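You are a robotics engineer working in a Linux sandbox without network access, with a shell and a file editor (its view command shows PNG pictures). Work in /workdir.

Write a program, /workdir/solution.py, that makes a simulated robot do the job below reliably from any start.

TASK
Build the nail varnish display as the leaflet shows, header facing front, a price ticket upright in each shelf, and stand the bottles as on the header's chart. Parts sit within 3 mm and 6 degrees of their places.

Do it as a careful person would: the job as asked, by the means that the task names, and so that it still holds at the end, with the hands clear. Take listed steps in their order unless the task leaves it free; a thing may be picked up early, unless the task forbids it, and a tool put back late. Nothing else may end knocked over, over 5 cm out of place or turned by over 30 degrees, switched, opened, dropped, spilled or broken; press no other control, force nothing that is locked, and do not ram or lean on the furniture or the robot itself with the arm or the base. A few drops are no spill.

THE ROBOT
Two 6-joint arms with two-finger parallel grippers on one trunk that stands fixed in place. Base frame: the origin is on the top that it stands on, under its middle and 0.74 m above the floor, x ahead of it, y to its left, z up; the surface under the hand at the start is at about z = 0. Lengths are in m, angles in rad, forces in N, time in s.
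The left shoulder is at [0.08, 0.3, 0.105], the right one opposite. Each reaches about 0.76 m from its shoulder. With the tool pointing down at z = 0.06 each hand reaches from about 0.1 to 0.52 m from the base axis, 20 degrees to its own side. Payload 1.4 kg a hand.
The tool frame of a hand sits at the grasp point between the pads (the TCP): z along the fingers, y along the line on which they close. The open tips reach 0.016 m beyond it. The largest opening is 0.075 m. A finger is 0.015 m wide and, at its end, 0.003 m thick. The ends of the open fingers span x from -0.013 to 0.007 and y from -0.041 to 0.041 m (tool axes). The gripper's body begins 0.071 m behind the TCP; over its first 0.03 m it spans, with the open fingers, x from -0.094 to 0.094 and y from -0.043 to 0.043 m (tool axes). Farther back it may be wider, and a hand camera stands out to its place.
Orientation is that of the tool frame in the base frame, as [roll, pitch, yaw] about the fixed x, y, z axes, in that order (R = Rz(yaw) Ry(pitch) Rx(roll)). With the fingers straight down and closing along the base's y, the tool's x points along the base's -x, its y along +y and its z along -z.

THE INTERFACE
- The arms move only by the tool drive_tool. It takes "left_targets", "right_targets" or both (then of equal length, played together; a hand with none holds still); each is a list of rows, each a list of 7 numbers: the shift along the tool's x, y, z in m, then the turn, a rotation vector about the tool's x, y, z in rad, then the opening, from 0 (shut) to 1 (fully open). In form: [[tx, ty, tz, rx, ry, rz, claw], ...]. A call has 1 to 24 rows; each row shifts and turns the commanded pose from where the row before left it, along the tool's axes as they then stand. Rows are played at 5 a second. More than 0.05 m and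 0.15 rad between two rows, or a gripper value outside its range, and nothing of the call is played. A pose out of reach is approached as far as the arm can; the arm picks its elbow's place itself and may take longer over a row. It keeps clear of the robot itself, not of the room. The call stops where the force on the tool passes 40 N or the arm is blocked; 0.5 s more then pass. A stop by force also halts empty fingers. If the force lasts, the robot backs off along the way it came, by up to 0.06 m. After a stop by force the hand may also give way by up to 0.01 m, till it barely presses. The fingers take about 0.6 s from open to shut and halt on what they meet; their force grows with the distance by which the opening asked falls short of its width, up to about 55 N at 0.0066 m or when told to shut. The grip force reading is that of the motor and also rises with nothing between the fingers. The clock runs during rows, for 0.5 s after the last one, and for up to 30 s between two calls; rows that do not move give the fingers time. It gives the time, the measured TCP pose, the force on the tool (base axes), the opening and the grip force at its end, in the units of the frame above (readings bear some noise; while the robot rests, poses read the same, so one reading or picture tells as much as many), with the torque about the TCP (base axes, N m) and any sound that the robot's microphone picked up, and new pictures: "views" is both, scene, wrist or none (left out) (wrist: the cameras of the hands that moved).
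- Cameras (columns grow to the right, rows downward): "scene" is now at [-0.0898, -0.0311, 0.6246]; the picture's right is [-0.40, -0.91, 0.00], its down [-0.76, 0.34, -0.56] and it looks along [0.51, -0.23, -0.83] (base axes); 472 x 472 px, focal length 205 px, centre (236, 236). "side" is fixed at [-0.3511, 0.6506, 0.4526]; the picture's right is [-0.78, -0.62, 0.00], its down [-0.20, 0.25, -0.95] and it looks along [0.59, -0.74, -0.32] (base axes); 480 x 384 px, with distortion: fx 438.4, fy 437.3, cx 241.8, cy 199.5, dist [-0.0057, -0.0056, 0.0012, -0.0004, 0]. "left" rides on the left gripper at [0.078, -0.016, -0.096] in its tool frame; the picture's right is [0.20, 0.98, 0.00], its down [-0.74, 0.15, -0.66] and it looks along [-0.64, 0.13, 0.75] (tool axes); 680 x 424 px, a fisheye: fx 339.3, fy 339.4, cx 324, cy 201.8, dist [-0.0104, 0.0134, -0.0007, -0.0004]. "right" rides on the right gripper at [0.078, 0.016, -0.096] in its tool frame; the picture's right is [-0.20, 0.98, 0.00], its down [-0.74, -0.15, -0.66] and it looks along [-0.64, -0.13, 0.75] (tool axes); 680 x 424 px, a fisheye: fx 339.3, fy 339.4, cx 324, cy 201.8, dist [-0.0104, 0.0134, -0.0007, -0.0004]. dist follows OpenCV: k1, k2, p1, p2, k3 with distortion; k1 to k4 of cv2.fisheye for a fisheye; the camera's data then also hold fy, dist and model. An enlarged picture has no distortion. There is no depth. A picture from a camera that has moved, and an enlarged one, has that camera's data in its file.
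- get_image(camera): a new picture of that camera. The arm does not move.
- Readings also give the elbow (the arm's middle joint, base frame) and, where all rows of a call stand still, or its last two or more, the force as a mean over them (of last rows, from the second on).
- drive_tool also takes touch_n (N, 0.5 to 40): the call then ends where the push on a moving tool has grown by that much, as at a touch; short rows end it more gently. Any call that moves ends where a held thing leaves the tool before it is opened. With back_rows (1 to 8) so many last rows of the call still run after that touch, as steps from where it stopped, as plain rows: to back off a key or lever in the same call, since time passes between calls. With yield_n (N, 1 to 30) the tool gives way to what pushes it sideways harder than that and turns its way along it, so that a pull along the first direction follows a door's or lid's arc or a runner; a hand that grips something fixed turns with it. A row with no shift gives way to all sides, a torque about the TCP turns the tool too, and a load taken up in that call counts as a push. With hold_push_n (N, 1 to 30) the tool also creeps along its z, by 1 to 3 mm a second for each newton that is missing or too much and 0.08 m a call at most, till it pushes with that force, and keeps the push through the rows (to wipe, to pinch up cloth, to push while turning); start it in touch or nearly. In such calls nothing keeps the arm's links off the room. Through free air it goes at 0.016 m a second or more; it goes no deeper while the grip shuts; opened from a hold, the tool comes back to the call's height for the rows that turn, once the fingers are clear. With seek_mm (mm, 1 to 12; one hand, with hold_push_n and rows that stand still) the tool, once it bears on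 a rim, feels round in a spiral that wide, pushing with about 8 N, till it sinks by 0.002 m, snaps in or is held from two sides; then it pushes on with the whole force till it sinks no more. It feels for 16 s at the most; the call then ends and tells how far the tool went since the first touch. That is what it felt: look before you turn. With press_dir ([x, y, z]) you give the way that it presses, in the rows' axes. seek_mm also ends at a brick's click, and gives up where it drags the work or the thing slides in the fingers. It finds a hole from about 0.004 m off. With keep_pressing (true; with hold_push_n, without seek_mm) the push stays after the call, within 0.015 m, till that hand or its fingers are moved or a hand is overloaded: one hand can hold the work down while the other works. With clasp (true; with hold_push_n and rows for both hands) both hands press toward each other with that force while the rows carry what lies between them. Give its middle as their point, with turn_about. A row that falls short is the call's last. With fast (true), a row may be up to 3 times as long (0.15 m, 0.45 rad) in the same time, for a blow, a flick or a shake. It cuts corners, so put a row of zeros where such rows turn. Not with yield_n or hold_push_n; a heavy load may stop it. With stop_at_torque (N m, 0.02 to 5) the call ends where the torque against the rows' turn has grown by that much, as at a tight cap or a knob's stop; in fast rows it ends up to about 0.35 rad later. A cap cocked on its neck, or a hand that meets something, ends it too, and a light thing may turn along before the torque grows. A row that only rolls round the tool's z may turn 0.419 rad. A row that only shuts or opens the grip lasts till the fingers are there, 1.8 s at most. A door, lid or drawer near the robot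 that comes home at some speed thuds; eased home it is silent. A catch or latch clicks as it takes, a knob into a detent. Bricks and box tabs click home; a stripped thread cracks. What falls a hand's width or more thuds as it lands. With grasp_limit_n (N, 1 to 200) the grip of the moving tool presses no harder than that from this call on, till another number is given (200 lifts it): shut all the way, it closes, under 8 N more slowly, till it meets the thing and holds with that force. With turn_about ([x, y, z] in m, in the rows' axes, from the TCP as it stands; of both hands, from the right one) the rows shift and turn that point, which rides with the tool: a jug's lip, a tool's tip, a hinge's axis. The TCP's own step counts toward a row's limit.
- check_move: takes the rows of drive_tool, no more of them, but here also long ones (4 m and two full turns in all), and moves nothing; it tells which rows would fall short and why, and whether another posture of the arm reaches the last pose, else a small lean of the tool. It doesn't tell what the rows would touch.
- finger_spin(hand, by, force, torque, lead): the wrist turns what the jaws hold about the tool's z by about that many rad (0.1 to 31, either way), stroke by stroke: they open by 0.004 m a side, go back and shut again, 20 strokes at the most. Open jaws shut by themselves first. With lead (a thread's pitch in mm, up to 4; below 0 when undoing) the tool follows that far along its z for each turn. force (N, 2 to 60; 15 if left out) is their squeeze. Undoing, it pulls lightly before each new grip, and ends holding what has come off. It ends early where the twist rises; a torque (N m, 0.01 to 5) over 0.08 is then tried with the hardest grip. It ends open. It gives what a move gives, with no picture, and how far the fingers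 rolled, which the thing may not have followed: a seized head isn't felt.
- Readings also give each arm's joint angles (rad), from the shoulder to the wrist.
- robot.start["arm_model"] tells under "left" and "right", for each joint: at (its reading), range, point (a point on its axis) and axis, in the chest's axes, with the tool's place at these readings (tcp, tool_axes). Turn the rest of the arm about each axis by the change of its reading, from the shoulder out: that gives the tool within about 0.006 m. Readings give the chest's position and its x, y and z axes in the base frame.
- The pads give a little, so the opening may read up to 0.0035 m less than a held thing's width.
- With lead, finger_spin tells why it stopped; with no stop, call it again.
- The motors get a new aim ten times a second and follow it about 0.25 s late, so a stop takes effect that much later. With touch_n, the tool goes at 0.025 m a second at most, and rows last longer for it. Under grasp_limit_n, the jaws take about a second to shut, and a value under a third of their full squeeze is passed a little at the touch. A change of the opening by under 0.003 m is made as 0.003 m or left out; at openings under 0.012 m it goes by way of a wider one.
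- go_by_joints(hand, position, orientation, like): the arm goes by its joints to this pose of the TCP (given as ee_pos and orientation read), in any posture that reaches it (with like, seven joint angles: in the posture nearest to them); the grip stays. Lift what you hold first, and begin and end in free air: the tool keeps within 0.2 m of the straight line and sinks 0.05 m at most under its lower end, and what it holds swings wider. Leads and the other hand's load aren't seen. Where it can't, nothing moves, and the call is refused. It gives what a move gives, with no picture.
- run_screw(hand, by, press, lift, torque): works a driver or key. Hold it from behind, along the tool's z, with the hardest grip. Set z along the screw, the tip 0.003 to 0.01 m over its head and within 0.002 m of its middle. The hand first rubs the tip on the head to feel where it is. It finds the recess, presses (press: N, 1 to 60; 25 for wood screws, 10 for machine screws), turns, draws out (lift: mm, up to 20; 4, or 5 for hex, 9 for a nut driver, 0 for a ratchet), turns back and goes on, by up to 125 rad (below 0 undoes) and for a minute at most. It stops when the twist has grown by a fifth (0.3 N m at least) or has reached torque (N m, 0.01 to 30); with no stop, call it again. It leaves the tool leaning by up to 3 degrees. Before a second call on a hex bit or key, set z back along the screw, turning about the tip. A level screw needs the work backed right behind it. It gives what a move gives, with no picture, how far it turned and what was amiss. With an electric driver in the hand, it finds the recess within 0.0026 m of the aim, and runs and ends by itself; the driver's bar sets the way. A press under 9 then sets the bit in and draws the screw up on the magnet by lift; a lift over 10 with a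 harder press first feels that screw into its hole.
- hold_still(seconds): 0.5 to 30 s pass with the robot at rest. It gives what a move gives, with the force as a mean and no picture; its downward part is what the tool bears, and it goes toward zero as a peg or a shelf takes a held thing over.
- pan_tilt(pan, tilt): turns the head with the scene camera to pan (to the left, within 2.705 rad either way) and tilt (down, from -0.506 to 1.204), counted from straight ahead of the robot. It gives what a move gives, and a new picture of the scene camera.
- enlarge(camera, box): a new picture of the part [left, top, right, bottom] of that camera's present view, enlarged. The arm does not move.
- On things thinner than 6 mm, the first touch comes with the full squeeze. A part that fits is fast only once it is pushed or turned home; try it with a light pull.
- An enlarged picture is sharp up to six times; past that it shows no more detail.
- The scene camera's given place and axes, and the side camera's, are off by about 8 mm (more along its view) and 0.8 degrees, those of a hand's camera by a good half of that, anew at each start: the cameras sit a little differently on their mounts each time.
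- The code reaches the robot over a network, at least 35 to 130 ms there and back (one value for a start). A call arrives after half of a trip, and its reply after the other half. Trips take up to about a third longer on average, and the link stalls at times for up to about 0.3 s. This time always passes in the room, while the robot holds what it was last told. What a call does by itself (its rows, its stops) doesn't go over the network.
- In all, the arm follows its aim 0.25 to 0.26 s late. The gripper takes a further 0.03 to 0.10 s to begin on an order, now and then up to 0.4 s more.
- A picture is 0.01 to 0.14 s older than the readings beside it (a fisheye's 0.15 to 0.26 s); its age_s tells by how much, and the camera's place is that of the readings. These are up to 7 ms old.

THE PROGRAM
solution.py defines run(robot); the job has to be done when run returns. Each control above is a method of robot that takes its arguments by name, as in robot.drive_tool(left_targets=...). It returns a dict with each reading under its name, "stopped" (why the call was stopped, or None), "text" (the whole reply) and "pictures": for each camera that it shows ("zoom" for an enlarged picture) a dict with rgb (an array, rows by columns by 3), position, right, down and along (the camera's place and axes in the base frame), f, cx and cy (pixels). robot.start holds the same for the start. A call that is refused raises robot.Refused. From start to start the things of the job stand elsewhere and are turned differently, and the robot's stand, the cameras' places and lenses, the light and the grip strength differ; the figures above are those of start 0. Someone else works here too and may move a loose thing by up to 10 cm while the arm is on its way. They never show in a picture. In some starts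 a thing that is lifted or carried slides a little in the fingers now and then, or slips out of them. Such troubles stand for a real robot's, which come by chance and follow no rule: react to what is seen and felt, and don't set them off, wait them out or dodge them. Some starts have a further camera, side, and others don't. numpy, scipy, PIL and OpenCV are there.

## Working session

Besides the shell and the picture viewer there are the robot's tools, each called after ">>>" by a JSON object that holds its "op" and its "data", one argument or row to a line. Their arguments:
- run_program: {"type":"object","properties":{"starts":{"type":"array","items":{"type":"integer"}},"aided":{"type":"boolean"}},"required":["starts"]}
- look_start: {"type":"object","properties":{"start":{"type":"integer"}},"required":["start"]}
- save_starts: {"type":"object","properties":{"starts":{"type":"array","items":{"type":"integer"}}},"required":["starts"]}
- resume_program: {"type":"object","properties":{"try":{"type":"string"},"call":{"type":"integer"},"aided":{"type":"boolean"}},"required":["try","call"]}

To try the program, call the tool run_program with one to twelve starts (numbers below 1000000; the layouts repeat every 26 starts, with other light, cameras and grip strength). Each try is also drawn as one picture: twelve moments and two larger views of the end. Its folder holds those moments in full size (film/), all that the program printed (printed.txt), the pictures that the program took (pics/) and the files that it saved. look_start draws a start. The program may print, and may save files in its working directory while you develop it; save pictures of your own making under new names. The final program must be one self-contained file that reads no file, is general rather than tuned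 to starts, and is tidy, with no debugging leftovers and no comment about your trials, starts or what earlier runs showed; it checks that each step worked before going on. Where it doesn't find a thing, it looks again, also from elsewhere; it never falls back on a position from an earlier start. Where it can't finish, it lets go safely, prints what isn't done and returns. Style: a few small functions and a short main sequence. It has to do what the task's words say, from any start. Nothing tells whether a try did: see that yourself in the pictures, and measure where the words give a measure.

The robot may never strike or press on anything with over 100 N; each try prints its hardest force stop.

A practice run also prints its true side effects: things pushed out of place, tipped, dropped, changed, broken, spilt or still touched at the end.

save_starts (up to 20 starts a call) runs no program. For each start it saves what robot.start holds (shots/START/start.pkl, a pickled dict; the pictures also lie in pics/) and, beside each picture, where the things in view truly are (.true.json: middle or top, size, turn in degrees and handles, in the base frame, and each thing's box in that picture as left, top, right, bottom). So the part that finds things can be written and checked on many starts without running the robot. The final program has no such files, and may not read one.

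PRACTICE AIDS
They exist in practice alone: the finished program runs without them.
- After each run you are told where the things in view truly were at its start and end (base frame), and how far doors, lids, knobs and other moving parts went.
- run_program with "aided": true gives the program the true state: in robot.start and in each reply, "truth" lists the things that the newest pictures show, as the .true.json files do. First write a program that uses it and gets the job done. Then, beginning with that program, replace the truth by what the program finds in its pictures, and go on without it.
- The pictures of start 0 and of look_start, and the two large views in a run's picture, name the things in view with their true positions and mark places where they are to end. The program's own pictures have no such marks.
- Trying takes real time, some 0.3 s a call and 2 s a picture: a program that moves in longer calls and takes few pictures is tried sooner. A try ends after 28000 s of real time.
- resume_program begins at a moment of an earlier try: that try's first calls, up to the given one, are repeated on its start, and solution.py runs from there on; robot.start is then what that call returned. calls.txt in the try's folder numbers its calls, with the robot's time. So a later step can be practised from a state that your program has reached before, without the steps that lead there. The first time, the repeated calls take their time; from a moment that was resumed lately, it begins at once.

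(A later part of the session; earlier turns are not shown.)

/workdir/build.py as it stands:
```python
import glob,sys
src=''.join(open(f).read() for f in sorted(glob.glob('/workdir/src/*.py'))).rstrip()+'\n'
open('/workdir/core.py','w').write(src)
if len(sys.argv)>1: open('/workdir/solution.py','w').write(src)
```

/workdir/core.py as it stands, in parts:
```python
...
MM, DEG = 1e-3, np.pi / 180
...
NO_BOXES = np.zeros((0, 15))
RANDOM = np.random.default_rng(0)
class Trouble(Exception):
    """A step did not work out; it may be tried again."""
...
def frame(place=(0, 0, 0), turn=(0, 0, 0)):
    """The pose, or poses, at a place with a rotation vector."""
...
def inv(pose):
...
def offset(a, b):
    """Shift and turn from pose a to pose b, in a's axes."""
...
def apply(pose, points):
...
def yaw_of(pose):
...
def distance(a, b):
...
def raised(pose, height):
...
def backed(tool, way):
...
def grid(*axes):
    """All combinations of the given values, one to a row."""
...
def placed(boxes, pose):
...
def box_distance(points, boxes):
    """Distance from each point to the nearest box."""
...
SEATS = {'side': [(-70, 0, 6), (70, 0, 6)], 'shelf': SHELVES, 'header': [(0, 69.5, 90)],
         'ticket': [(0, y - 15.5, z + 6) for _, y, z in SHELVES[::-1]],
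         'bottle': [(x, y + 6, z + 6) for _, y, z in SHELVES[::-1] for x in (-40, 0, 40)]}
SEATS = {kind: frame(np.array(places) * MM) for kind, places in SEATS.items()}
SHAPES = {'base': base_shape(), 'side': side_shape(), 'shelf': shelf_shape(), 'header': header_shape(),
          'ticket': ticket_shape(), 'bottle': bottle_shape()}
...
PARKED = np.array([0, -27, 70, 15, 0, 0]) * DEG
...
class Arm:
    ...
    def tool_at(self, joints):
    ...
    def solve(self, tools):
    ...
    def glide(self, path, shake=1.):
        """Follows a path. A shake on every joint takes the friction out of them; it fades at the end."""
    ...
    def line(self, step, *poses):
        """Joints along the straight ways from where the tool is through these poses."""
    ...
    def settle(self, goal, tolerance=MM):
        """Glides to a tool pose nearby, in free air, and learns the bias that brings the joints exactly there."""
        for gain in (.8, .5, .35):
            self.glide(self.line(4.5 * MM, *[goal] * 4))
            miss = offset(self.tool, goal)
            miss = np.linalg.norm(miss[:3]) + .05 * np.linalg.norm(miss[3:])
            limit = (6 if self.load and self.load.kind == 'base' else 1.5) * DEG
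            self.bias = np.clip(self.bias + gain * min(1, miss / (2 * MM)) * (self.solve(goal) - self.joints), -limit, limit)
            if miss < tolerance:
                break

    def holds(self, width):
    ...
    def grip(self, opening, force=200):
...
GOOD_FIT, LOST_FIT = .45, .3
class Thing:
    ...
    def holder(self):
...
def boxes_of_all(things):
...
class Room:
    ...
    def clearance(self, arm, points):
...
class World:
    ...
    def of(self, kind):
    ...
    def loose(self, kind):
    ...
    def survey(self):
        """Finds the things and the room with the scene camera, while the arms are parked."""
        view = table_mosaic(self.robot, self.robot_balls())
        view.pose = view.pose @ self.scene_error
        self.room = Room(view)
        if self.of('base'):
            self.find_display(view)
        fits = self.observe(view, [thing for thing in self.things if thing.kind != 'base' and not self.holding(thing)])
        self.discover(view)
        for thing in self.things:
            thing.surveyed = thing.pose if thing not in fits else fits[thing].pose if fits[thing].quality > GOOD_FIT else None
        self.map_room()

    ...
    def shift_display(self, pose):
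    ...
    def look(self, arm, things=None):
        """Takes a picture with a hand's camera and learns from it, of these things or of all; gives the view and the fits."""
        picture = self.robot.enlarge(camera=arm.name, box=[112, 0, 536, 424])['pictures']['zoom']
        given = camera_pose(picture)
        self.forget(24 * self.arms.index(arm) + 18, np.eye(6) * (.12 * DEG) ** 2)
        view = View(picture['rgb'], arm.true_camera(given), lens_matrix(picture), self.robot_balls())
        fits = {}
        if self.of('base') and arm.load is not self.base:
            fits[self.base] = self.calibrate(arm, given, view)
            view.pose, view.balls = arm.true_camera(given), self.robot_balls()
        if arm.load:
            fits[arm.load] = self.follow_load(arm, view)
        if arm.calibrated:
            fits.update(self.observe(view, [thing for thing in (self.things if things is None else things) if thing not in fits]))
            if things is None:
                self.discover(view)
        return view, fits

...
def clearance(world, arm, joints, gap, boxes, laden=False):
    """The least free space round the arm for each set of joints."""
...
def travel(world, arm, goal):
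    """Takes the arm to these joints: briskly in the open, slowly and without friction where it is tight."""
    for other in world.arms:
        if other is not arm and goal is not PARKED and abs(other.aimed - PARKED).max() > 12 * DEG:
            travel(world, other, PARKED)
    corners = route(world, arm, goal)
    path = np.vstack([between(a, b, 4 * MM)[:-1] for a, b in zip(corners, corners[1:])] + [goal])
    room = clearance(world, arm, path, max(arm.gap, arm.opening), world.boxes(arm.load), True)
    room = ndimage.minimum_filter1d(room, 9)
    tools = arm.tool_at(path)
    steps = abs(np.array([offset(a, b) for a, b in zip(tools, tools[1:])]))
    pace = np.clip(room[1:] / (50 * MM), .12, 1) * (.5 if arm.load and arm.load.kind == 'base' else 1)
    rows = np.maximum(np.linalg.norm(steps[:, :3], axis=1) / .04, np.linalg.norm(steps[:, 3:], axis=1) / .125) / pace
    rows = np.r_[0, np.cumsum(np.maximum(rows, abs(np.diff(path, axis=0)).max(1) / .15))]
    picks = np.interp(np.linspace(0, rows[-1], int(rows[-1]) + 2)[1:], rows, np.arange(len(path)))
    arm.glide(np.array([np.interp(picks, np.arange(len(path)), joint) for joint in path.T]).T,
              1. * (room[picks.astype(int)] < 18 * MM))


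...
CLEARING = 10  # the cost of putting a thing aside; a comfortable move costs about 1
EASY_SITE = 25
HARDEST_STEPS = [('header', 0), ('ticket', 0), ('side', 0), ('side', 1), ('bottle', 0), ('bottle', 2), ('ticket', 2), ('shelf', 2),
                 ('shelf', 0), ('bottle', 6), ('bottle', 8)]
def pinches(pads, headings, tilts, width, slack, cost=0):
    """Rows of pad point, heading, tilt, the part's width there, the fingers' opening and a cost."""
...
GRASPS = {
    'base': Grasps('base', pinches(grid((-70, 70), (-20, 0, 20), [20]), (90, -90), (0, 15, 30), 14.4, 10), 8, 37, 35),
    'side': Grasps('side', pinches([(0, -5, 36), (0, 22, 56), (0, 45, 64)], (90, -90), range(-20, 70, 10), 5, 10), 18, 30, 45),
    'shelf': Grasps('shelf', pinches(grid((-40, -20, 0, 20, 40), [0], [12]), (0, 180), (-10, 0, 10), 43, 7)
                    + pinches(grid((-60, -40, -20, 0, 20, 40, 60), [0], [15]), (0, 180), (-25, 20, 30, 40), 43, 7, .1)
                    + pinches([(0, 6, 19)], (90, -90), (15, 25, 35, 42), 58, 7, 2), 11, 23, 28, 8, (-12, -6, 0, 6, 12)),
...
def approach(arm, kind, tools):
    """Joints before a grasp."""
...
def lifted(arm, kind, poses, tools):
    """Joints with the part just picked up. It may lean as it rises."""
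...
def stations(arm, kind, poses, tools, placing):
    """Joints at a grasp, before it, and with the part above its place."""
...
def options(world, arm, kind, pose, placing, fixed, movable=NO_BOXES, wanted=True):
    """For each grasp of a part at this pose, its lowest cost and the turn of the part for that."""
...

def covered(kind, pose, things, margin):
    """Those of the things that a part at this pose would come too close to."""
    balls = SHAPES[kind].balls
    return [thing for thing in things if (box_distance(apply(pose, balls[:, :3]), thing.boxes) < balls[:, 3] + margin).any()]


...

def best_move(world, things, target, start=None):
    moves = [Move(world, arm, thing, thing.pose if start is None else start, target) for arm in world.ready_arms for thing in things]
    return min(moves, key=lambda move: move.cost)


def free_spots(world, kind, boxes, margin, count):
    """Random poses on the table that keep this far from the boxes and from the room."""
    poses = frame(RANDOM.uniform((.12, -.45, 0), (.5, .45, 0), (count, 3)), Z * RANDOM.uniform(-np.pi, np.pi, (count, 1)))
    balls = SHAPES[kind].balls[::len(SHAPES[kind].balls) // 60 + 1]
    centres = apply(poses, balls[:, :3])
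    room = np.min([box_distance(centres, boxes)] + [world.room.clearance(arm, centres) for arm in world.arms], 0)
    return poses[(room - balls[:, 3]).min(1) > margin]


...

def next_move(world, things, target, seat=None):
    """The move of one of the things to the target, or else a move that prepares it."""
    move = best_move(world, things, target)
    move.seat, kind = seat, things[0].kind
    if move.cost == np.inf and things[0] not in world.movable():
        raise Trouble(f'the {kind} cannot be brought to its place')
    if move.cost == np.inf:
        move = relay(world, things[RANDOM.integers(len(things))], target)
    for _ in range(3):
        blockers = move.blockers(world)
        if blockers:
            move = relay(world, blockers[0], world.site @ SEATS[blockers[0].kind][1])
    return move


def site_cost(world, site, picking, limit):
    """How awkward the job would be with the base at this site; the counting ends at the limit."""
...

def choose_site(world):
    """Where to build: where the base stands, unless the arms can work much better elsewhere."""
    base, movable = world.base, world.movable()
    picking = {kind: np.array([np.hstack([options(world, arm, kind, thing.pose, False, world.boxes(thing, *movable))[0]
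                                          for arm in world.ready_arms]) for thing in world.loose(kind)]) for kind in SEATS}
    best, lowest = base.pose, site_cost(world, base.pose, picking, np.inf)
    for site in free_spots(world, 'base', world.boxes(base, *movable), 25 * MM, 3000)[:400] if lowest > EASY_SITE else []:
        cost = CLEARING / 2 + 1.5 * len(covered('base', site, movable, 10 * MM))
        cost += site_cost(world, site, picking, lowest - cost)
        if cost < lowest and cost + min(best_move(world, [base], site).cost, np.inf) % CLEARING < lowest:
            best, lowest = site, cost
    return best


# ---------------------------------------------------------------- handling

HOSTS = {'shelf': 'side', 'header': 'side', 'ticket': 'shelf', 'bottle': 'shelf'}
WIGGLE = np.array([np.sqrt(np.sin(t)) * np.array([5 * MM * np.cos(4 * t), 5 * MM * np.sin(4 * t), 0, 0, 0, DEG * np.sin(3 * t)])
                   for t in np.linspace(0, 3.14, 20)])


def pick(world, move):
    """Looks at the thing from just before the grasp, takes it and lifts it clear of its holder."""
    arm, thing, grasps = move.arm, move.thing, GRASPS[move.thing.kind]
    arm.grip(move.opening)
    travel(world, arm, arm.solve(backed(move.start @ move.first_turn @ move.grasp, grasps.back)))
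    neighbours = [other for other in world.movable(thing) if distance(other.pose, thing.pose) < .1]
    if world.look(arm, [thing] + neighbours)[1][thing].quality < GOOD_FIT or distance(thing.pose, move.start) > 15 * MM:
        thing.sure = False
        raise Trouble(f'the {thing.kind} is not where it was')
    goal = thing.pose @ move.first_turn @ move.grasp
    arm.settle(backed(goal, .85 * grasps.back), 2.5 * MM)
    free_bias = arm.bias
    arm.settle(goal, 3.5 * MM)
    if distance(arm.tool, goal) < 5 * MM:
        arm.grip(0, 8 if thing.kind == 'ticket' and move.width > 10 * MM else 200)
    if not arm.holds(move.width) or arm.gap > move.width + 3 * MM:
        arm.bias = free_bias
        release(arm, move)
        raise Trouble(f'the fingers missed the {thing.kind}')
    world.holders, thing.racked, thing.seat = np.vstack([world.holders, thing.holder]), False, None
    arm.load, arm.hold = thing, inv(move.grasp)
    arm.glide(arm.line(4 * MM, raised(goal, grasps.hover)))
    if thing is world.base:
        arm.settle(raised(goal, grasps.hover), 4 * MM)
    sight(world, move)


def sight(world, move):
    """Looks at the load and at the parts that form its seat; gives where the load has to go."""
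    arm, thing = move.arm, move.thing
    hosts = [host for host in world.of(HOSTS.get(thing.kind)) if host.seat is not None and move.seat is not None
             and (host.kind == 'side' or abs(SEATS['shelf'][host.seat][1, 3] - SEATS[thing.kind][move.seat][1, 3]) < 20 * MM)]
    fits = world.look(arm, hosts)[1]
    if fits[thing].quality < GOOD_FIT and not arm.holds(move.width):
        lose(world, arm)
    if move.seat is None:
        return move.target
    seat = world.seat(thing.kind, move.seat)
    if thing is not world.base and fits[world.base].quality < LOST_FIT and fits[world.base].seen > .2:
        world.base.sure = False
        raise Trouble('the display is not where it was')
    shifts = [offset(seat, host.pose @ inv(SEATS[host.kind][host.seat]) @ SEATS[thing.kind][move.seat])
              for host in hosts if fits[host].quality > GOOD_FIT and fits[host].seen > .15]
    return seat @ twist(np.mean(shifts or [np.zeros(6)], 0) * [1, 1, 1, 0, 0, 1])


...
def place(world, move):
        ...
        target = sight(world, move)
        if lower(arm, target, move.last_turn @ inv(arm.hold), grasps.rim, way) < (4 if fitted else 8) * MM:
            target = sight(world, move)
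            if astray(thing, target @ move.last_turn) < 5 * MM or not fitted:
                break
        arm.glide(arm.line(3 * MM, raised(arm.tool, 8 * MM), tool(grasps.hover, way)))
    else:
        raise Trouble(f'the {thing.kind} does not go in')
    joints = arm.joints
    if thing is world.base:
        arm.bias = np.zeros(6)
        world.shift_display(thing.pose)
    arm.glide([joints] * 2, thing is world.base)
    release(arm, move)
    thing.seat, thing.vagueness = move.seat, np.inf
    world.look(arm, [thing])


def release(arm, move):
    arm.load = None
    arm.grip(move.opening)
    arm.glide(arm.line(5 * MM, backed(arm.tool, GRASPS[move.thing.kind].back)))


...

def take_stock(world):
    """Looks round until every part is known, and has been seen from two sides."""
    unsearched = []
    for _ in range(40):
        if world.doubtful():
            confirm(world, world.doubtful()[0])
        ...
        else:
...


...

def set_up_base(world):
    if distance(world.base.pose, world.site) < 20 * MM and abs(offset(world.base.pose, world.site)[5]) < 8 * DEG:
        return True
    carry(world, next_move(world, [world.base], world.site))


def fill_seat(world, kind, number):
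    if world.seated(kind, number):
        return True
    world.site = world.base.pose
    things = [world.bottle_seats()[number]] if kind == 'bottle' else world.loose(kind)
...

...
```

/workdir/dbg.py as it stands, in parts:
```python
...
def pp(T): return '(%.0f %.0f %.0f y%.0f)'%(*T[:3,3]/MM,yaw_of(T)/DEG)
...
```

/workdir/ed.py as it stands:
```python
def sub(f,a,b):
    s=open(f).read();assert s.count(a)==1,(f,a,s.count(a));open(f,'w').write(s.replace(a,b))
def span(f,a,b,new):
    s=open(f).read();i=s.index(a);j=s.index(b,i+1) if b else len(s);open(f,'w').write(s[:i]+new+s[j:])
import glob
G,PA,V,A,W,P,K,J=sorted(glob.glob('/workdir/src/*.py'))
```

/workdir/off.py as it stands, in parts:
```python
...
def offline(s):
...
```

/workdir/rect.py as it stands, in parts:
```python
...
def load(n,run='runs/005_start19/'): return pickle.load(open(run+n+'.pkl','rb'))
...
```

```bash
cd /workdir; python3 - <<'E'
from ed import *
sub(P,"""pace = np.clip(room[1:] / (50 * MM), .12, 1) * (.5 if arm.load and arm.load.kind == 'base' else 1)""","""pace = np.clip(room[1:] / (50 * MM), .12, 1)""")
sub(A,"""            limit = (6 if self.load and self.load.kind == 'base' else 1.5) * DEG
            self.bias = np.clip(self.bias + gain * min(1, miss / (2 * MM)) * (self.solve(goal) - self.joints), -limit, limit)
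""","""            self.bias = np.clip(self.bias + gain * min(1, miss / (2 * MM)) * (self.solve(goal) - self.joints), -1.5 * DEG, 1.5 * DEG)
""")
sub(P,"pinches(grid((-70, 70), (-20, 0, 20), [20]), (90, -90), (0, 15, 30), 14.4, 10), 8, 37, 35)","pinches(grid((-70, 70), (-25, 0, 25), [17]), (90, -90), (0, 15, 30), 14.4, 10), 0, 12, 35)")
span(P,"def covered(","def best_move(",'''def covered(kind, poses, things, margin):
    """Those of the things that a part at these poses would come too close to."""
    balls = SHAPES[kind].balls
    return [thing for thing in things if (box_distance(apply(poses, balls[:, :3]), thing.boxes) < balls[:, 3] + margin).any()]


def slide(start, target):
    """Poses of the base as it is drawn over the table to the target, and turned toward the end of the way."""
    shares = np.linspace(0, 1, 13)[:, None]
    places = start[:3, 3] + np.minimum(1, 1.4 * shares) * (target - start)[:3, 3]
    return frame(places, Z * (yaw_of(start) + shares ** 1.6 * offset(start, target)[5]))


class Move:
    """One arm's way to take a thing from a start to a target with one grasp; the cost is infinite where there is none."""

    def __init__(self, world, arm, thing, start, target):
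        self.arm, self.thing, self.start, self.target, self.seat = arm, thing, start, target, None
        movable, grasps = world.movable(thing), GRASPS[thing.kind]
        boxes = world.boxes(thing, *movable), boxes_of_all(movable)
        costs, ends = options(world, arm, thing.kind, target, True, *boxes)
        picking, starts = options(world, arm, thing.kind, start, False, *boxes, costs < np.inf)
        costs += picking + RANDOM.uniform(0, .4 * min(world.setbacks, 5), len(costs))
        for pose in slide(start, target)[2:-1:2] if thing is world.base else []:
            costs += options(world, arm, 'base', pose, True, boxes[0], NO_BOXES, costs < np.inf)[0] / 5
        best = costs.argmin()
        self.cost = costs[best] + .5 * (abs(arm.aimed - PARKED).max() < 12 * DEG)
        self.grasp, self.opening, self.width = grasps.tools[best], grasps.openings[best], grasps.widths[best]
        self.first_turn, self.last_turn = starts[best], ends[best]

    def blockers(self, world):
        """The things to put aside first."""
        kind, movable = self.thing.kind, world.movable(self.thing)
        way = slide(self.start, self.target) if kind == 'base' else np.array([self.start @ self.first_turn, self.target @ self.last_turn])
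        centres, radii = self.arm.balls(stations(self.arm, kind, way, way @ self.grasp, False), self.opening)
        return (covered(kind, way[1:], movable, (SWEEP if kind == 'base' else 10 * MM))
                + [thing for thing in movable if (box_distance(centres, thing.boxes) < radii + 1.5 * MM).any()])


''')
sub(P,"EASY_SITE = 25\n","EASY_SITE = 33\nSWEEP = 22 * MM  # the room that the base needs beside its way\n")
span(P,"def free_spots(","def next_move(",'''def floor_room(world, kind, poses, boxes):
    """How far a part at each of these poses is from the boxes and from the room."""
    balls = SHAPES[kind].balls[::len(SHAPES[kind].balls) // 100 + 1]
    centres = apply(poses, balls[:, :3])
    return (np.min([box_distance(centres, boxes)] + [world.room.clearance(arm, centres) for arm in world.arms], 0) - balls[:, 3]).min(1)


def free_spots(world, kind, boxes, margin, count):
    """Random poses on the table that keep this far from the boxes and from the room."""
    poses = frame(RANDOM.uniform((.12, -.5, 0), (.5, .45, 0), (count, 3)), Z * RANDOM.uniform(-np.pi, np.pi, (count, 1)))
    return poses[floor_room(world, kind, poses, boxes) > margin]


def relay(world, thing, target):
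    """The best move to a free spot of the table from which the thing can go on to the target."""
    plate = SHAPES['base'].boxes[:1]
    boxes, found = np.vstack([world.boxes(thing), *(placed(plate, pose) for pose in slide(world.base.pose, world.site))]), []
    for spot in np.vstack([free_spots(world, thing.kind, boxes, margin, 800)[:100] for margin in (40 * MM, SWEEP + 3 * MM)]):
        if distance(spot, thing.pose) > .06 or abs(offset(spot, thing.pose)[5]) > .5 and thing.kind != 'bottle':
            move = best_move(world, [thing], spot)
            if move.cost < np.inf:
                found.append((move.cost + min(best_move(world, [thing], target, spot).cost, 3 * CLEARING), move))
        if sum(cost < 1.5 * CLEARING for cost, _ in found) > 5:
            break
    if not found:
        raise Trouble(f'no way to move the {thing.kind}')
    return min(found, key=lambda pair: pair[0])[1]


''')
span(P,"def choose_site(",None,'''def choose_site(world):
    """Where to build: where the base stands, unless the arms can work much better where it can be drawn to."""
    base, movable = world.base, world.movable()
    picking = {kind: np.array([np.hstack([options(world, arm, kind, thing.pose, False, world.boxes(thing, *movable))[0]
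                                          for arm in world.ready_arms]) for thing in world.loose(kind)]) for kind in SEATS}
    best, lowest, fixed, efforts = base.pose, site_cost(world, base.pose, picking, np.inf), world.boxes(base, *movable), []
    for site in free_spots(world, 'base', fixed, SWEEP, 6000) if lowest > EASY_SITE else []:
        way = slide(base.pose, site)
        room = floor_room(world, 'base', way, fixed)
        if (room > np.minimum(SWEEP, room[0] + np.arange(-1, 12) * 2 * MM)).all():
            effort = 4 + 2 * len(covered('base', way, movable, SWEEP)) + 15 * distance(site, base.pose) + abs(offset(base.pose, site)[5])
            efforts.append((effort, site))
    for effort, site in sorted(efforts, key=lambda pair: pair[0])[:500]:
        cost = effort + site_cost(world, site, picking, lowest - effort)
        if cost < lowest and best_move(world, [base], site).cost < np.inf:
            best, lowest = site, cost
    return best


''')
span(K,"def pick(","def sight(",'''def grab(world, move):
    """Looks at the thing from just before the grasp, and closes the fingers on it; gives the tool's pose there."""
    arm, thing = move.arm, move.thing
    arm.grip(move.opening)
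    travel(world, arm, approach(arm, thing.kind, move.start @ move.first_turn @ move.grasp))
    neighbours = [other for other in world.movable(thing) if distance(other.pose, thing.pose) < .1]
    if world.look(arm, [thing] + neighbours)[1][thing].quality < GOOD_FIT or distance(thing.pose, move.start) > 15 * MM:
        thing.sure = False
        raise Trouble(f'the {thing.kind} is not where it was')
    goal = thing.pose @ move.first_turn @ move.grasp
    arm.settle(arm.tool_at(approach(arm, thing.kind, backed(goal, -4 * MM))), 2.5 * MM)
    free_bias = arm.bias
    arm.settle(goal, 3.5 * MM)
    if distance(arm.tool, goal) < 5 * MM:
        arm.grip(0, 8 if thing.kind == 'ticket' and move.width > 10 * MM else 200)
    if not arm.holds(move.width) or arm.gap > move.width + 3 * MM:
        arm.bias = free_bias
        release(arm, move)
        raise Trouble(f'the fingers missed the {thing.kind}')
    return goal


def pick(world, move):
    """Takes a thing and lifts it clear of its holder."""
    arm, thing, goal = move.arm, move.thing, grab(world, move)
    world.holders, thing.racked, thing.seat = np.vstack([world.holders, thing.holder]), False, None
    arm.load, arm.hold = thing, inv(move.grasp)
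    arm.glide(arm.line(4 * MM, arm.tool_at(lifted(arm, thing.kind, thing.pose, goal))))
    sight(world, move)


def drag(world, move):
    """The base is too heavy to hang from one rail, so that rail is only eased up, and the base is drawn over the table."""
    arm, base = move.arm, world.base
    grab(world, move)
    tools = slide(base.pose, move.target) @ move.grasp
    try:
        arm.glide(arm.line(6 * MM, *raised(tools, 20 * MM), raised(tools[-1], 5 * MM)), 0)
    finally:
        world.shift_display(arm.tool @ inv(move.grasp))
        arm.glide([arm.solve(base.pose @ move.grasp)] * 3, 0)
        release(arm, move)
    base.sure, world.site = False, None
    world.look(arm, [])


''')
sub(K,"if thing is not world.base and fits[world.base].quality","if fits[world.base].quality")
sub(K,"""    joints = arm.joints
    if thing is world.base:
        arm.bias = np.zeros(6)
        world.shift_display(thing.pose)
    arm.glide([joints] * 2, thing is world.base)
""","""    arm.glide([arm.joints] * 2, 0)
""")
sub(K,"arm.glide(arm.line(5 * MM, backed(arm.tool, GRASPS[move.thing.kind].back)))","arm.glide(arm.line(5 * MM, arm.tool_at(approach(arm, move.thing.kind, arm.tool))))")
sub(W,"if self.of('base') and arm.load is not self.base:","if self.of('base'):")
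span(J,"def set_up_base(","def fill_seat(",'''def set_up_base(world):
    if world.site is None:
        world.site = choose_site(world)
    if distance(world.base.pose, world.site) < 5 * MM and abs(offset(world.base.pose, world.site)[5]) < 3 * DEG:
        return True
    move = next_move(world, [world.base], world.site)
    (drag if move.thing is world.base else carry)(world, move)


''')
sub(J,"    take_stock(world)\n    world.site = choose_site(world)\n","    take_stock(world)\n")
E
python3 build.py; cat > t37.py <<'E'
from off import *
for s in map(int,sys.argv[1:] or range(26)):
    w=offline(s);t0=time.time();C=[];_sc=core.site_cost
    def sc(*a): r=_sc(*a);C.append((r,a[1]));return r
    core.site_cost=sc;site=choose_site(w);core.site_cost=_sc
    msg='%2d %s %.1f'%(s,pp(w.base.pose),C[0][0])
    if len(C)>1:
        msg+=' -> %s %.1f n=%d'%(pp(site),[c for c,p in C if p is site][0],len(C))
        if site is not w.base.pose: m=best_move(w,[w.base],site);msg+=' %s %.1f blockers %s'%(m.arm.name,m.cost,[t.kind[:2] for t in set(m.blockers(w))])
    print(msg,'%.0fs'%(time.time()-t0),flush=True)
E
export OMP_NUM_THREADS=1; python3 t37.py $(seq 0 2 25) > o1.txt 2>&1 & python3 t37.py $(seq 1 2 25) > o2.txt 2>&1; wait; sort -n o1.txt o2.txt
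```

```text
 0 (411 -200 0 y-101) 12.4 3s
 1 (242 -19 0 y2) 11.4 4s
 2 (301 -205 0 y0) 15.7 3s
 3 (380 106 0 y-90) 12.9 4s
 4 (399 -232 0 y-91) 11.9 3s
 5 (241 -122 0 y10) 61.8 -> (261 -105 0 y-10) 11.4 n=501 right 3.1 blockers [] 90s
 6 (351 -26 0 y81) 115.1 -> (336 -7 0 y-110) 12.7 n=500 right 3.6 blockers ['sh', 'sh'] 96s
 7 (376 -130 0 y-87) 12.5 3s
 8 (337 -298 0 y-83) 61.2 -> (409 -292 0 y155) 42.5 n=501 right 3.4 blockers [] 34s
 9 (346 -212 0 y-91) 11.8 3s
10 (398 93 0 y-99) 12.4 4s
11 (402 -226 0 y-89) 12.9 3s
12 (382 100 0 y-14) 14.2 4s
13 (342 -93 0 y-90) 10.7 3s
14 (390 -337 0 y-178) 64.0 -> (384 -309 0 y-92) 13.8 n=501 right 3.2 blockers ['sh'] 86s
15 (344 -114 0 y-82) 12.2 3s
16 (367 -210 0 y-90) 11.9 3s
17 (211 130 0 y6) 14.7 4s
18 (389 51 0 y-3) 14.4 4s
19 (307 32 0 y-89) 10.6 4s
20 (431 -205 0 y-6) 61.9 -> (422 -192 0 y-114) 13.7 n=501 right 3.3 blockers ['bo'] 58s
21 (412 -212 0 y72) 260.2 -> (432 -187 0 y-129) 11.4 n=501 right 3.9 blockers [] 69s
22 (394 -309 0 y-176) 13.7 3s
23 (341 29 0 y12) 12.5 3s
24 (218 72 0 y-6) 12.7 4s
25 (348 132 0 y172) 46.8 -> (340 98 0 y174) 13.7 n=501 left 3.1 blockers ['bo'] 94s
```

```bash
cd /workdir; ls; wc -l src/*.py core.py
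```

```text
__pycache__
ana1.py
ana2.py
ana3.py
ana4.py
bench.py
bench2.py
bench3.py
build.py
core.py
dbg.py
dev.py
dry.py
ed.py
exp1.py
feas.py
feas2.py
fit1.py
fit2.py
fit3.py
lay.py
lib.py
m2.py
mkreal.py
mont.py
mos.py
o1.txt
o2.txt
off.py
off2.py
pics
plot.py
real
rect.py
resume.txt
runs
shots
solution.py
src
start0
sumr.py
surveys
sweepres.pkl
t1.py
t10.py
t11.py
t12.py
t13.py
t14.py
t15.py
t16.py
t17.py
t18.py
t19.py
t2.py
t20.py
t21.py
t22.py
t23.py
t24.py
t25.py
t26.py
t27.py
t28.py
t3.py
t30.py
t31.py
t32.py
t33.py
t34.py
t35.py
t36.py
t37.py
t4.py
t5.py
t6.py
t7.py
t8.py
t9.py
trk.py
   151 src/1_geometry.py
   145 src/2_parts.py
   226 src/3_vision.py
   201 src/4_arm.py
   359 src/5_world.py
   314 src/6_planner.py
   171 src/7_skills.py
   139 src/8_job.py
  1706 core.py
  3412 total
```

```bash
cd /workdir; cat src/1_geometry.py src/2_parts.py
```

```text
"""Builds the nail varnish display: sides, shelves, header, tickets, then the bottles.

Parts are found by fitting their known outlines to enlarged pictures. The display's base
also serves as the target on which arms and cameras are calibrated. Poses are 4x4 matrices
in the robot's base frame; the parts' drawings are in mm.
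"""
import itertools

import cv2
import numpy as np
from scipy import ndimage
from scipy.linalg import block_diag
from scipy.optimize import least_squares, linear_sum_assignment
from scipy.spatial.transform import Rotation

MM, DEG = 1e-3, np.pi / 180
X, Y, Z = np.eye(3)
NO_BOXES = np.zeros((0, 15))
RANDOM = np.random.default_rng(0)


class Trouble(Exception):
    """A step did not work out; it may be tried again."""


# ---------------------------------------------------------------- geometry

def unit(v):
    return v / (np.linalg.norm(v, axis=-1, keepdims=True) + 1e-12)


def frame(place=(0, 0, 0), turn=(0, 0, 0)):
    """The pose, or poses, at a place with a rotation vector."""
    place, turn = np.broadcast_arrays(np.asarray(place, float), np.asarray(turn, float))
    pose = np.zeros(place.shape[:-1] + (4, 4))
    pose[..., :3, :3] = Rotation.from_rotvec(turn.reshape(-1, 3).copy()).as_matrix().reshape(place.shape + (3,))
    pose[..., :3, 3], pose[..., 3, 3] = place, 1
    return pose


def twist(x):
    return frame(x[..., :3], x[..., 3:])


def inv(pose):
    return np.linalg.inv(pose)


def offset(a, b):
    """Shift and turn from pose a to pose b, in a's axes."""
    step = inv(a) @ b
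    return np.r_[step[:3, 3], Rotation.from_matrix(step[:3, :3]).as_rotvec()]


def apply(pose, points):
    return np.asarray(points) @ np.swapaxes(pose[..., :3, :3], -1, -2) + (pose[..., None, :3, 3] if pose.ndim > 2 else pose[:3, 3])


def restated(covariance, pose):
    """A covariance of small shifts and turns, carried from a pose's own axes to those that the pose is given in."""
    axes = pose[:3, :3]
    carry = np.block([[axes, np.cross(pose[:3, 3], axes.T).T], [0 * axes, axes]])
    return carry @ covariance @ carry.T


def yaw_of(pose):
    return np.arctan2(pose[1, 0], pose[0, 0])


def distance(a, b):
    return np.linalg.norm(a[..., :3, 3] - b[..., :3, 3], axis=-1)


def raised(pose, height):
    return frame(Z * height) @ pose


def backed(tool, way):
    return tool @ frame(-Z * way)


def grid(*axes):
    """All combinations of the given values, one to a row."""
    return np.stack(np.meshgrid(*axes, indexing='ij'), -1).reshape(-1, len(axes)).astype(float)


def span(reach, step):
    return np.arange(-int(reach / step), int(reach / step) + 1) * step


def pointing(places, heading, tilt, lean=0):
    """Tool poses: fingers down, tipped by tilt toward the heading and by lean sideways."""
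    heading, tilt, lean = (np.asarray(a, float)[..., None] for a in (heading, tilt, lean))
    return frame(places, Z * heading) @ frame(turn=X * lean) @ frame(turn=Y * (np.pi - tilt))


def boxes_of(spans):
    """Boxes (rows of centre, half size and axes) from x0, x1, y0, y1, z0, z1 in mm."""
    spans = np.reshape(spans, (-1, 3, 2)) * MM
    return np.c_[spans.mean(2), abs(spans[..., 1] - spans[..., 0]) / 2, np.tile(np.eye(3).ravel(), (len(spans), 1))]


def placed(boxes, pose):
    return np.c_[apply(pose, boxes[:, :3]), boxes[:, 3:6], (pose[:3, :3] @ boxes[:, 6:].reshape(-1, 3, 3)).reshape(-1, 9)]


def in_box_axes(points, boxes):
    """Points (..., 3) as seen from each box: (..., boxes, 3)."""
    axes = boxes[:, 6:].reshape(-1, 3, 3)
    local = points @ np.hstack(axes) - np.einsum('ki,kij->kj', boxes[:, :3], axes).ravel()
    return local.reshape(points.shape[:-1] + (len(boxes), 3))


def in_batches(function, points):
    """Applies a function to many points, some thousands at a time."""
    flat = points.reshape(-1, 3)
    return np.concatenate([function(some) for some in np.array_split(flat, len(flat) // 3000 + 1)]).reshape(points.shape[:-1])


def box_distance(points, boxes):
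    """Distance from each point to the nearest box."""
    def measure(some):
        outside = np.maximum(abs(in_box_axes(some, boxes)) - boxes[:, 3:6], 0)
        return np.sqrt(np.einsum('...i,...i', outside, outside).min(-1))

    return in_batches(measure, points) if len(boxes) else np.ones(points.shape[:-1])


def behind_boxes(eye, points, boxes, grow):
    def hidden(some):
        start, half = in_box_axes(eye, boxes), boxes[:, 3:6] + grow
        ray = in_box_axes(some, boxes) - start + 1e-12
        a, b = (-half - start) / ray, (half - start) / ray
        enter, leave = np.minimum(a, b).max(-1), np.maximum(a, b).min(-1)
        return ((enter < leave) & (enter < 1) & (leave > 0)).any(1)

    return in_batches(hidden, points) if len(boxes) else np.zeros(points.shape[:-1], bool)


def behind_balls(eye, points, balls, grow):
    """Balls are rows of centre and radius; those round the eye itself hide nothing."""
    def hidden(some):
        ray, centre = some - eye, balls[:, :3] - eye
        along, length = ray @ centre.T, (ray ** 2).sum(1)[:, None]
        share = np.clip(along / length, 0, 1)
        return ((centre ** 2).sum(1) - 2 * share * along + share ** 2 * length < (balls[:, 3] + grow) ** 2).any(1)

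    balls = balls[np.linalg.norm(balls[:, :3] - eye, axis=1) > balls[:, 3] + 10 * MM]
    return in_batches(hidden, points)


# ---------------------------------------------------------------- the parts

class Shape:
    """A part's drawing: edges to look for and how crisp they are, boxes that it fills, points that show its colour."""

    def __init__(self, tint, tinted, holder=(), crisp=1.):
        self.tint, self.tinted, self.holder, self.crisp = tint, np.array(tinted) * MM, boxes_of(holder), crisp
        self.edges, self.boxes, self.balls = np.zeros((0, 13)), NO_BOXES, np.zeros((0, 4))

    def edge(self, a, b, face, other_face, rounding=0):
        a, b = np.array(a, float), np.array(b, float)
        count = max(1, int(np.linalg.norm(b - a) / 2))
        rest = np.r_[unit(b - a), face, other_face, rounding * MM]
        self.edges = np.vstack([self.edges] + [np.r_[(a + (b - a) * (k + .5) / count) * MM, rest] for k in range(count)])

    def mark(self, points, face):
            self.edge(a, b, face, face)

    def prism(self, outline, axis, low, high, rounding=0):
        """An anticlockwise outline drawn out along an axis; a third number thins that corner."""
        def corner(point, level):
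            return np.insert(np.array(point[:2], float), axis, np.sign(level) * point[2] / 2 if point[2:] else level)

        def outward(a, b):
            return unit(np.insert([b[1] - a[1], a[0] - b[0]], axis, 0.))

        for before, a, b in zip(outline[-1:] + outline, outline, outline[1:] + outline[:1]):
            for level, face in ((high, np.eye(3)[axis]), (low, -np.eye(3)[axis])):
                self.edge(corner(a, level), corner(b, level), face, outward(a, b), rounding)
            if (a[0] - before[0]) * (b[1] - a[1]) > (a[1] - before[1]) * (b[0] - a[0]):
                self.edge(corner(a, low), corner(a, high), outward(before, a), outward(a, b), rounding)

    def fill(self, *spans):
        box = boxes_of(spans)[0]
        radius = box[3:6].min()
        counts = np.ceil(2 * (box[3:6] - radius) / max(radius, 14 * MM)).astype(int) + 1
        centres = box[:3] + grid(*(np.linspace(-h, h, n) for h, n in zip(box[3:6] - radius, counts)))
        self.boxes = np.vstack([self.boxes, box])
        self.balls = np.vstack([self.balls, np.c_[centres, np.full(len(centres), radius)]])

    def block(self, x0, x1, y0, y1, z0, z1, rounding=0):
        self.fill(x0, x1, y0, y1, z0, z1)
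        self.prism([(x0, y0), (x1, y0), (x1, y1), (x0, y1)], 2, z0, z1, rounding)


def rectangle(x, y, half_x, half_y, z):
    return [(x + i * half_x, y + j * half_y, z) for i, j in ((-1, -1), (1, -1), (1, 1), (-1, 1), (-1, -1))]


def arc(x, y, z, radius, start=0, end=360, pieces=24):
    return [(x + radius * np.cos(a), y + radius * np.sin(a), z) for a in np.linspace(start, end, pieces + 1) * DEG]


def base_shape():
    shape = Shape('pink', grid((-40, -20, 0, 20, 40), (-77,), (6,)))
    shape.block(-94.9, 94.9, -86.9, 86.9, 0, 6, 1.3)
    for x in (-70, 70):
        for wall, cap in ((-7.2, -83.7), (3, 79.7)):
            shape.block(x + wall, x + wall + 4.2, -79.7, 79.7, 6, 24.1, 1.3)
            shape.block(x - 7.2, x + 7.2, cap, cap + 4, 6, 24.8, 1.3)
    shape.mark(rectangle(0, -77.05, 50, 9.05, 6.45), Z)
    return shape


def side_shape():
    shape = Shape('purple', [(0, y, z) for y, top in ((-74, 22), (-50, 31), (-28, 48), (-4, 59), (18, 76), (42, 87), (75, 108))
                             for z in np.linspace(21, top, top // 25 + 1)], (-28, 28, -64, 64, -6, 18), .83)
    outline = [(-79, 2.5), (-76.5, 0), (76.5, 0), (79, 2.5), (79, 112), (73.1, 112), (71.5, 110.4), (71.5, 92),
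               (67.5, 92), (67.5, 110.4), (65.9, 112), (60, 112)]
    for back, front, tab, z in ((60, 13, 42, 80), (13, -33, -4, 52), (-33, -79, -50, 24)):
        outline += [(back, z), (tab + 7, z), (tab + 7, z + 6.2), (tab + 4.5, z + 11.2, 2), (tab - 4.5, z + 11.2, 2),
                    (tab - 7, z + 6.2), (tab - 7, z), (front, z)]
        shape.fill(-2.5, 2.5, front, back, 0, z)
        shape.fill(-2, 2, tab - 6, tab + 6, z, z + 11)
    shape.fill(-2.5, 2.5, 60, 79, 0, 92)
    for y in (60, 71.5):
        shape.fill(-2.5, 2.5, y, y + 7.5, 92, 112)
    shape.prism(outline, 0, -2.5, 2.5)
    return shape


def shelf_shape():
    shape = Shape('white', grid((-80, -58, -20, 20, 58, 80), (-8, 16), (16,)))
    shape.block(-86, 86, -21.5, 21.5, 0, 16)
    shape.mark(rectangle(0, -15.5, 25.9, 1.7, 16), Z)
    for x in (-70, 70):
        shape.mark(rectangle(x, 6, 3.2, 7.7, 16), Z)
    for x in (-40, 0, 40):
        shape.mark(arc(x, 6, 14.8, 12.65, pieces=36), Z)
    return shape


def header_shape():
    shape = Shape('pink', [*grid((-75, -35, 5, 40, 75), [0], (40, 65)), *grid((-75, -57, -39, -21), [0], (79, 127))],
                  (-53, 53, -18, 18, -6, 20))
    outline = [(-86, 0)]
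    for x in (-70, 70):
        outline += [(x - 5.8, 0), (x - 3.3, 2.5), (x - 3.3, 8), (x + 3.3, 8), (x + 3.3, 2.5), (x + 5.8, 0)]
    shape.prism(outline + [(86, 0), (86, 129.6), (80.6, 135), (-80.6, 135), (-86, 129.6)], 1, -1.5, 1.5)
    shape.fill(-86, 86, -1.5, 1.5, 0, 135)
    for outline in [rectangle(48, 102.15, 30, 26.15, 0)] + [arc(x, z, 0, 7.2, pieces=16) for x, _, z in CHART / MM]:
        shape.mark([(x, -1.6, z) for x, z, _ in outline], -Y)
    return shape


def ticket_shape():
    shape = Shape('yellow', grid((-20, 0, 20), (0,), (17, 30)), (-17, 17, -25, 25, -6, 12))
    shape.prism([(-25, 2.4), (-22.6, 0), (22.6, 0), (25, 2.4), (25, 33.5), (-25, 33.5)], 1, -1, 1)
    shape.fill(-25, 25, -1, 1, 0, 33.5)
    return shape


def bottle_shape():
    """Drawn as it looks from its -y side; it is turned to face each camera."""
    shape = Shape('any', [(0, 0, 50)], crisp=.93)
    lines = [arc(0, 0, 65.5, 7.14, 0, 180, 12), arc(0, 0, 66, 5.87), arc(0, 0, 37.6, 7.27, 195, 345, 10),
             arc(0, 0, 2.2, 11.8, 180, 360, 14), arc(0, 0, 30.9, 12, 0, 40, 4), arc(0, 0, 30.9, 12, 140, 180, 4)]
    for way in (-1, 1):
        lines += [[(way * 7.27, 0, 39), (way * 7.14, 0, 65)], [(way * 12, 0, 3), (way * 12, 0, 30)]]
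    for line in lines:
        shape.mark(line, (0, -.6, .8))
    shape.fill(-11, 11, -11, 11, 0, 37)
    shape.fill(-7, 7, -7, 7, 37, 66)
    return shape


# The chart's dots on the header, and the seats on the base in the leaflet's order: bottles from the back row on.
CHART = np.array([(x, -1.6, z) for z in (118.2, 102, 85.8) for x in (30, 48, 66)]) * MM
SHELVES = [(0, -56, 30), (0, -10, 58), (0, 36, 86)]
SEATS = {'side': [(-70, 0, 6), (70, 0, 6)], 'shelf': SHELVES, 'header': [(0, 69.5, 90)],
         'ticket': [(0, y - 15.5, z + 6) for _, y, z in SHELVES[::-1]],
         'bottle': [(x, y + 6, z + 6) for _, y, z in SHELVES[::-1] for x in (-40, 0, 40)]}
SEATS = {kind: frame(np.array(places) * MM) for kind, places in SEATS.items()}
SHAPES = {'base': base_shape(), 'side': side_shape(), 'shelf': shelf_shape(), 'header': header_shape(),
          'ticket': ticket_shape(), 'bottle': bottle_shape()}
COUNTS = {'base': 1, **{kind: len(seats) for kind, seats in SEATS.items()}}
STEPS = [(kind, number) for kind in SEATS for number in range(COUNTS[kind])]
VARNISH = np.vstack([grid((-3, 3), (-3, 3), [66]), grid((-5, 0, 5), [-11.5], (12, 20, 27))]) * MM  # where a bottle shows its colour


def rest_height(kind):
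    return 6 * MM if len(SHAPES[kind].holder) else 0
```

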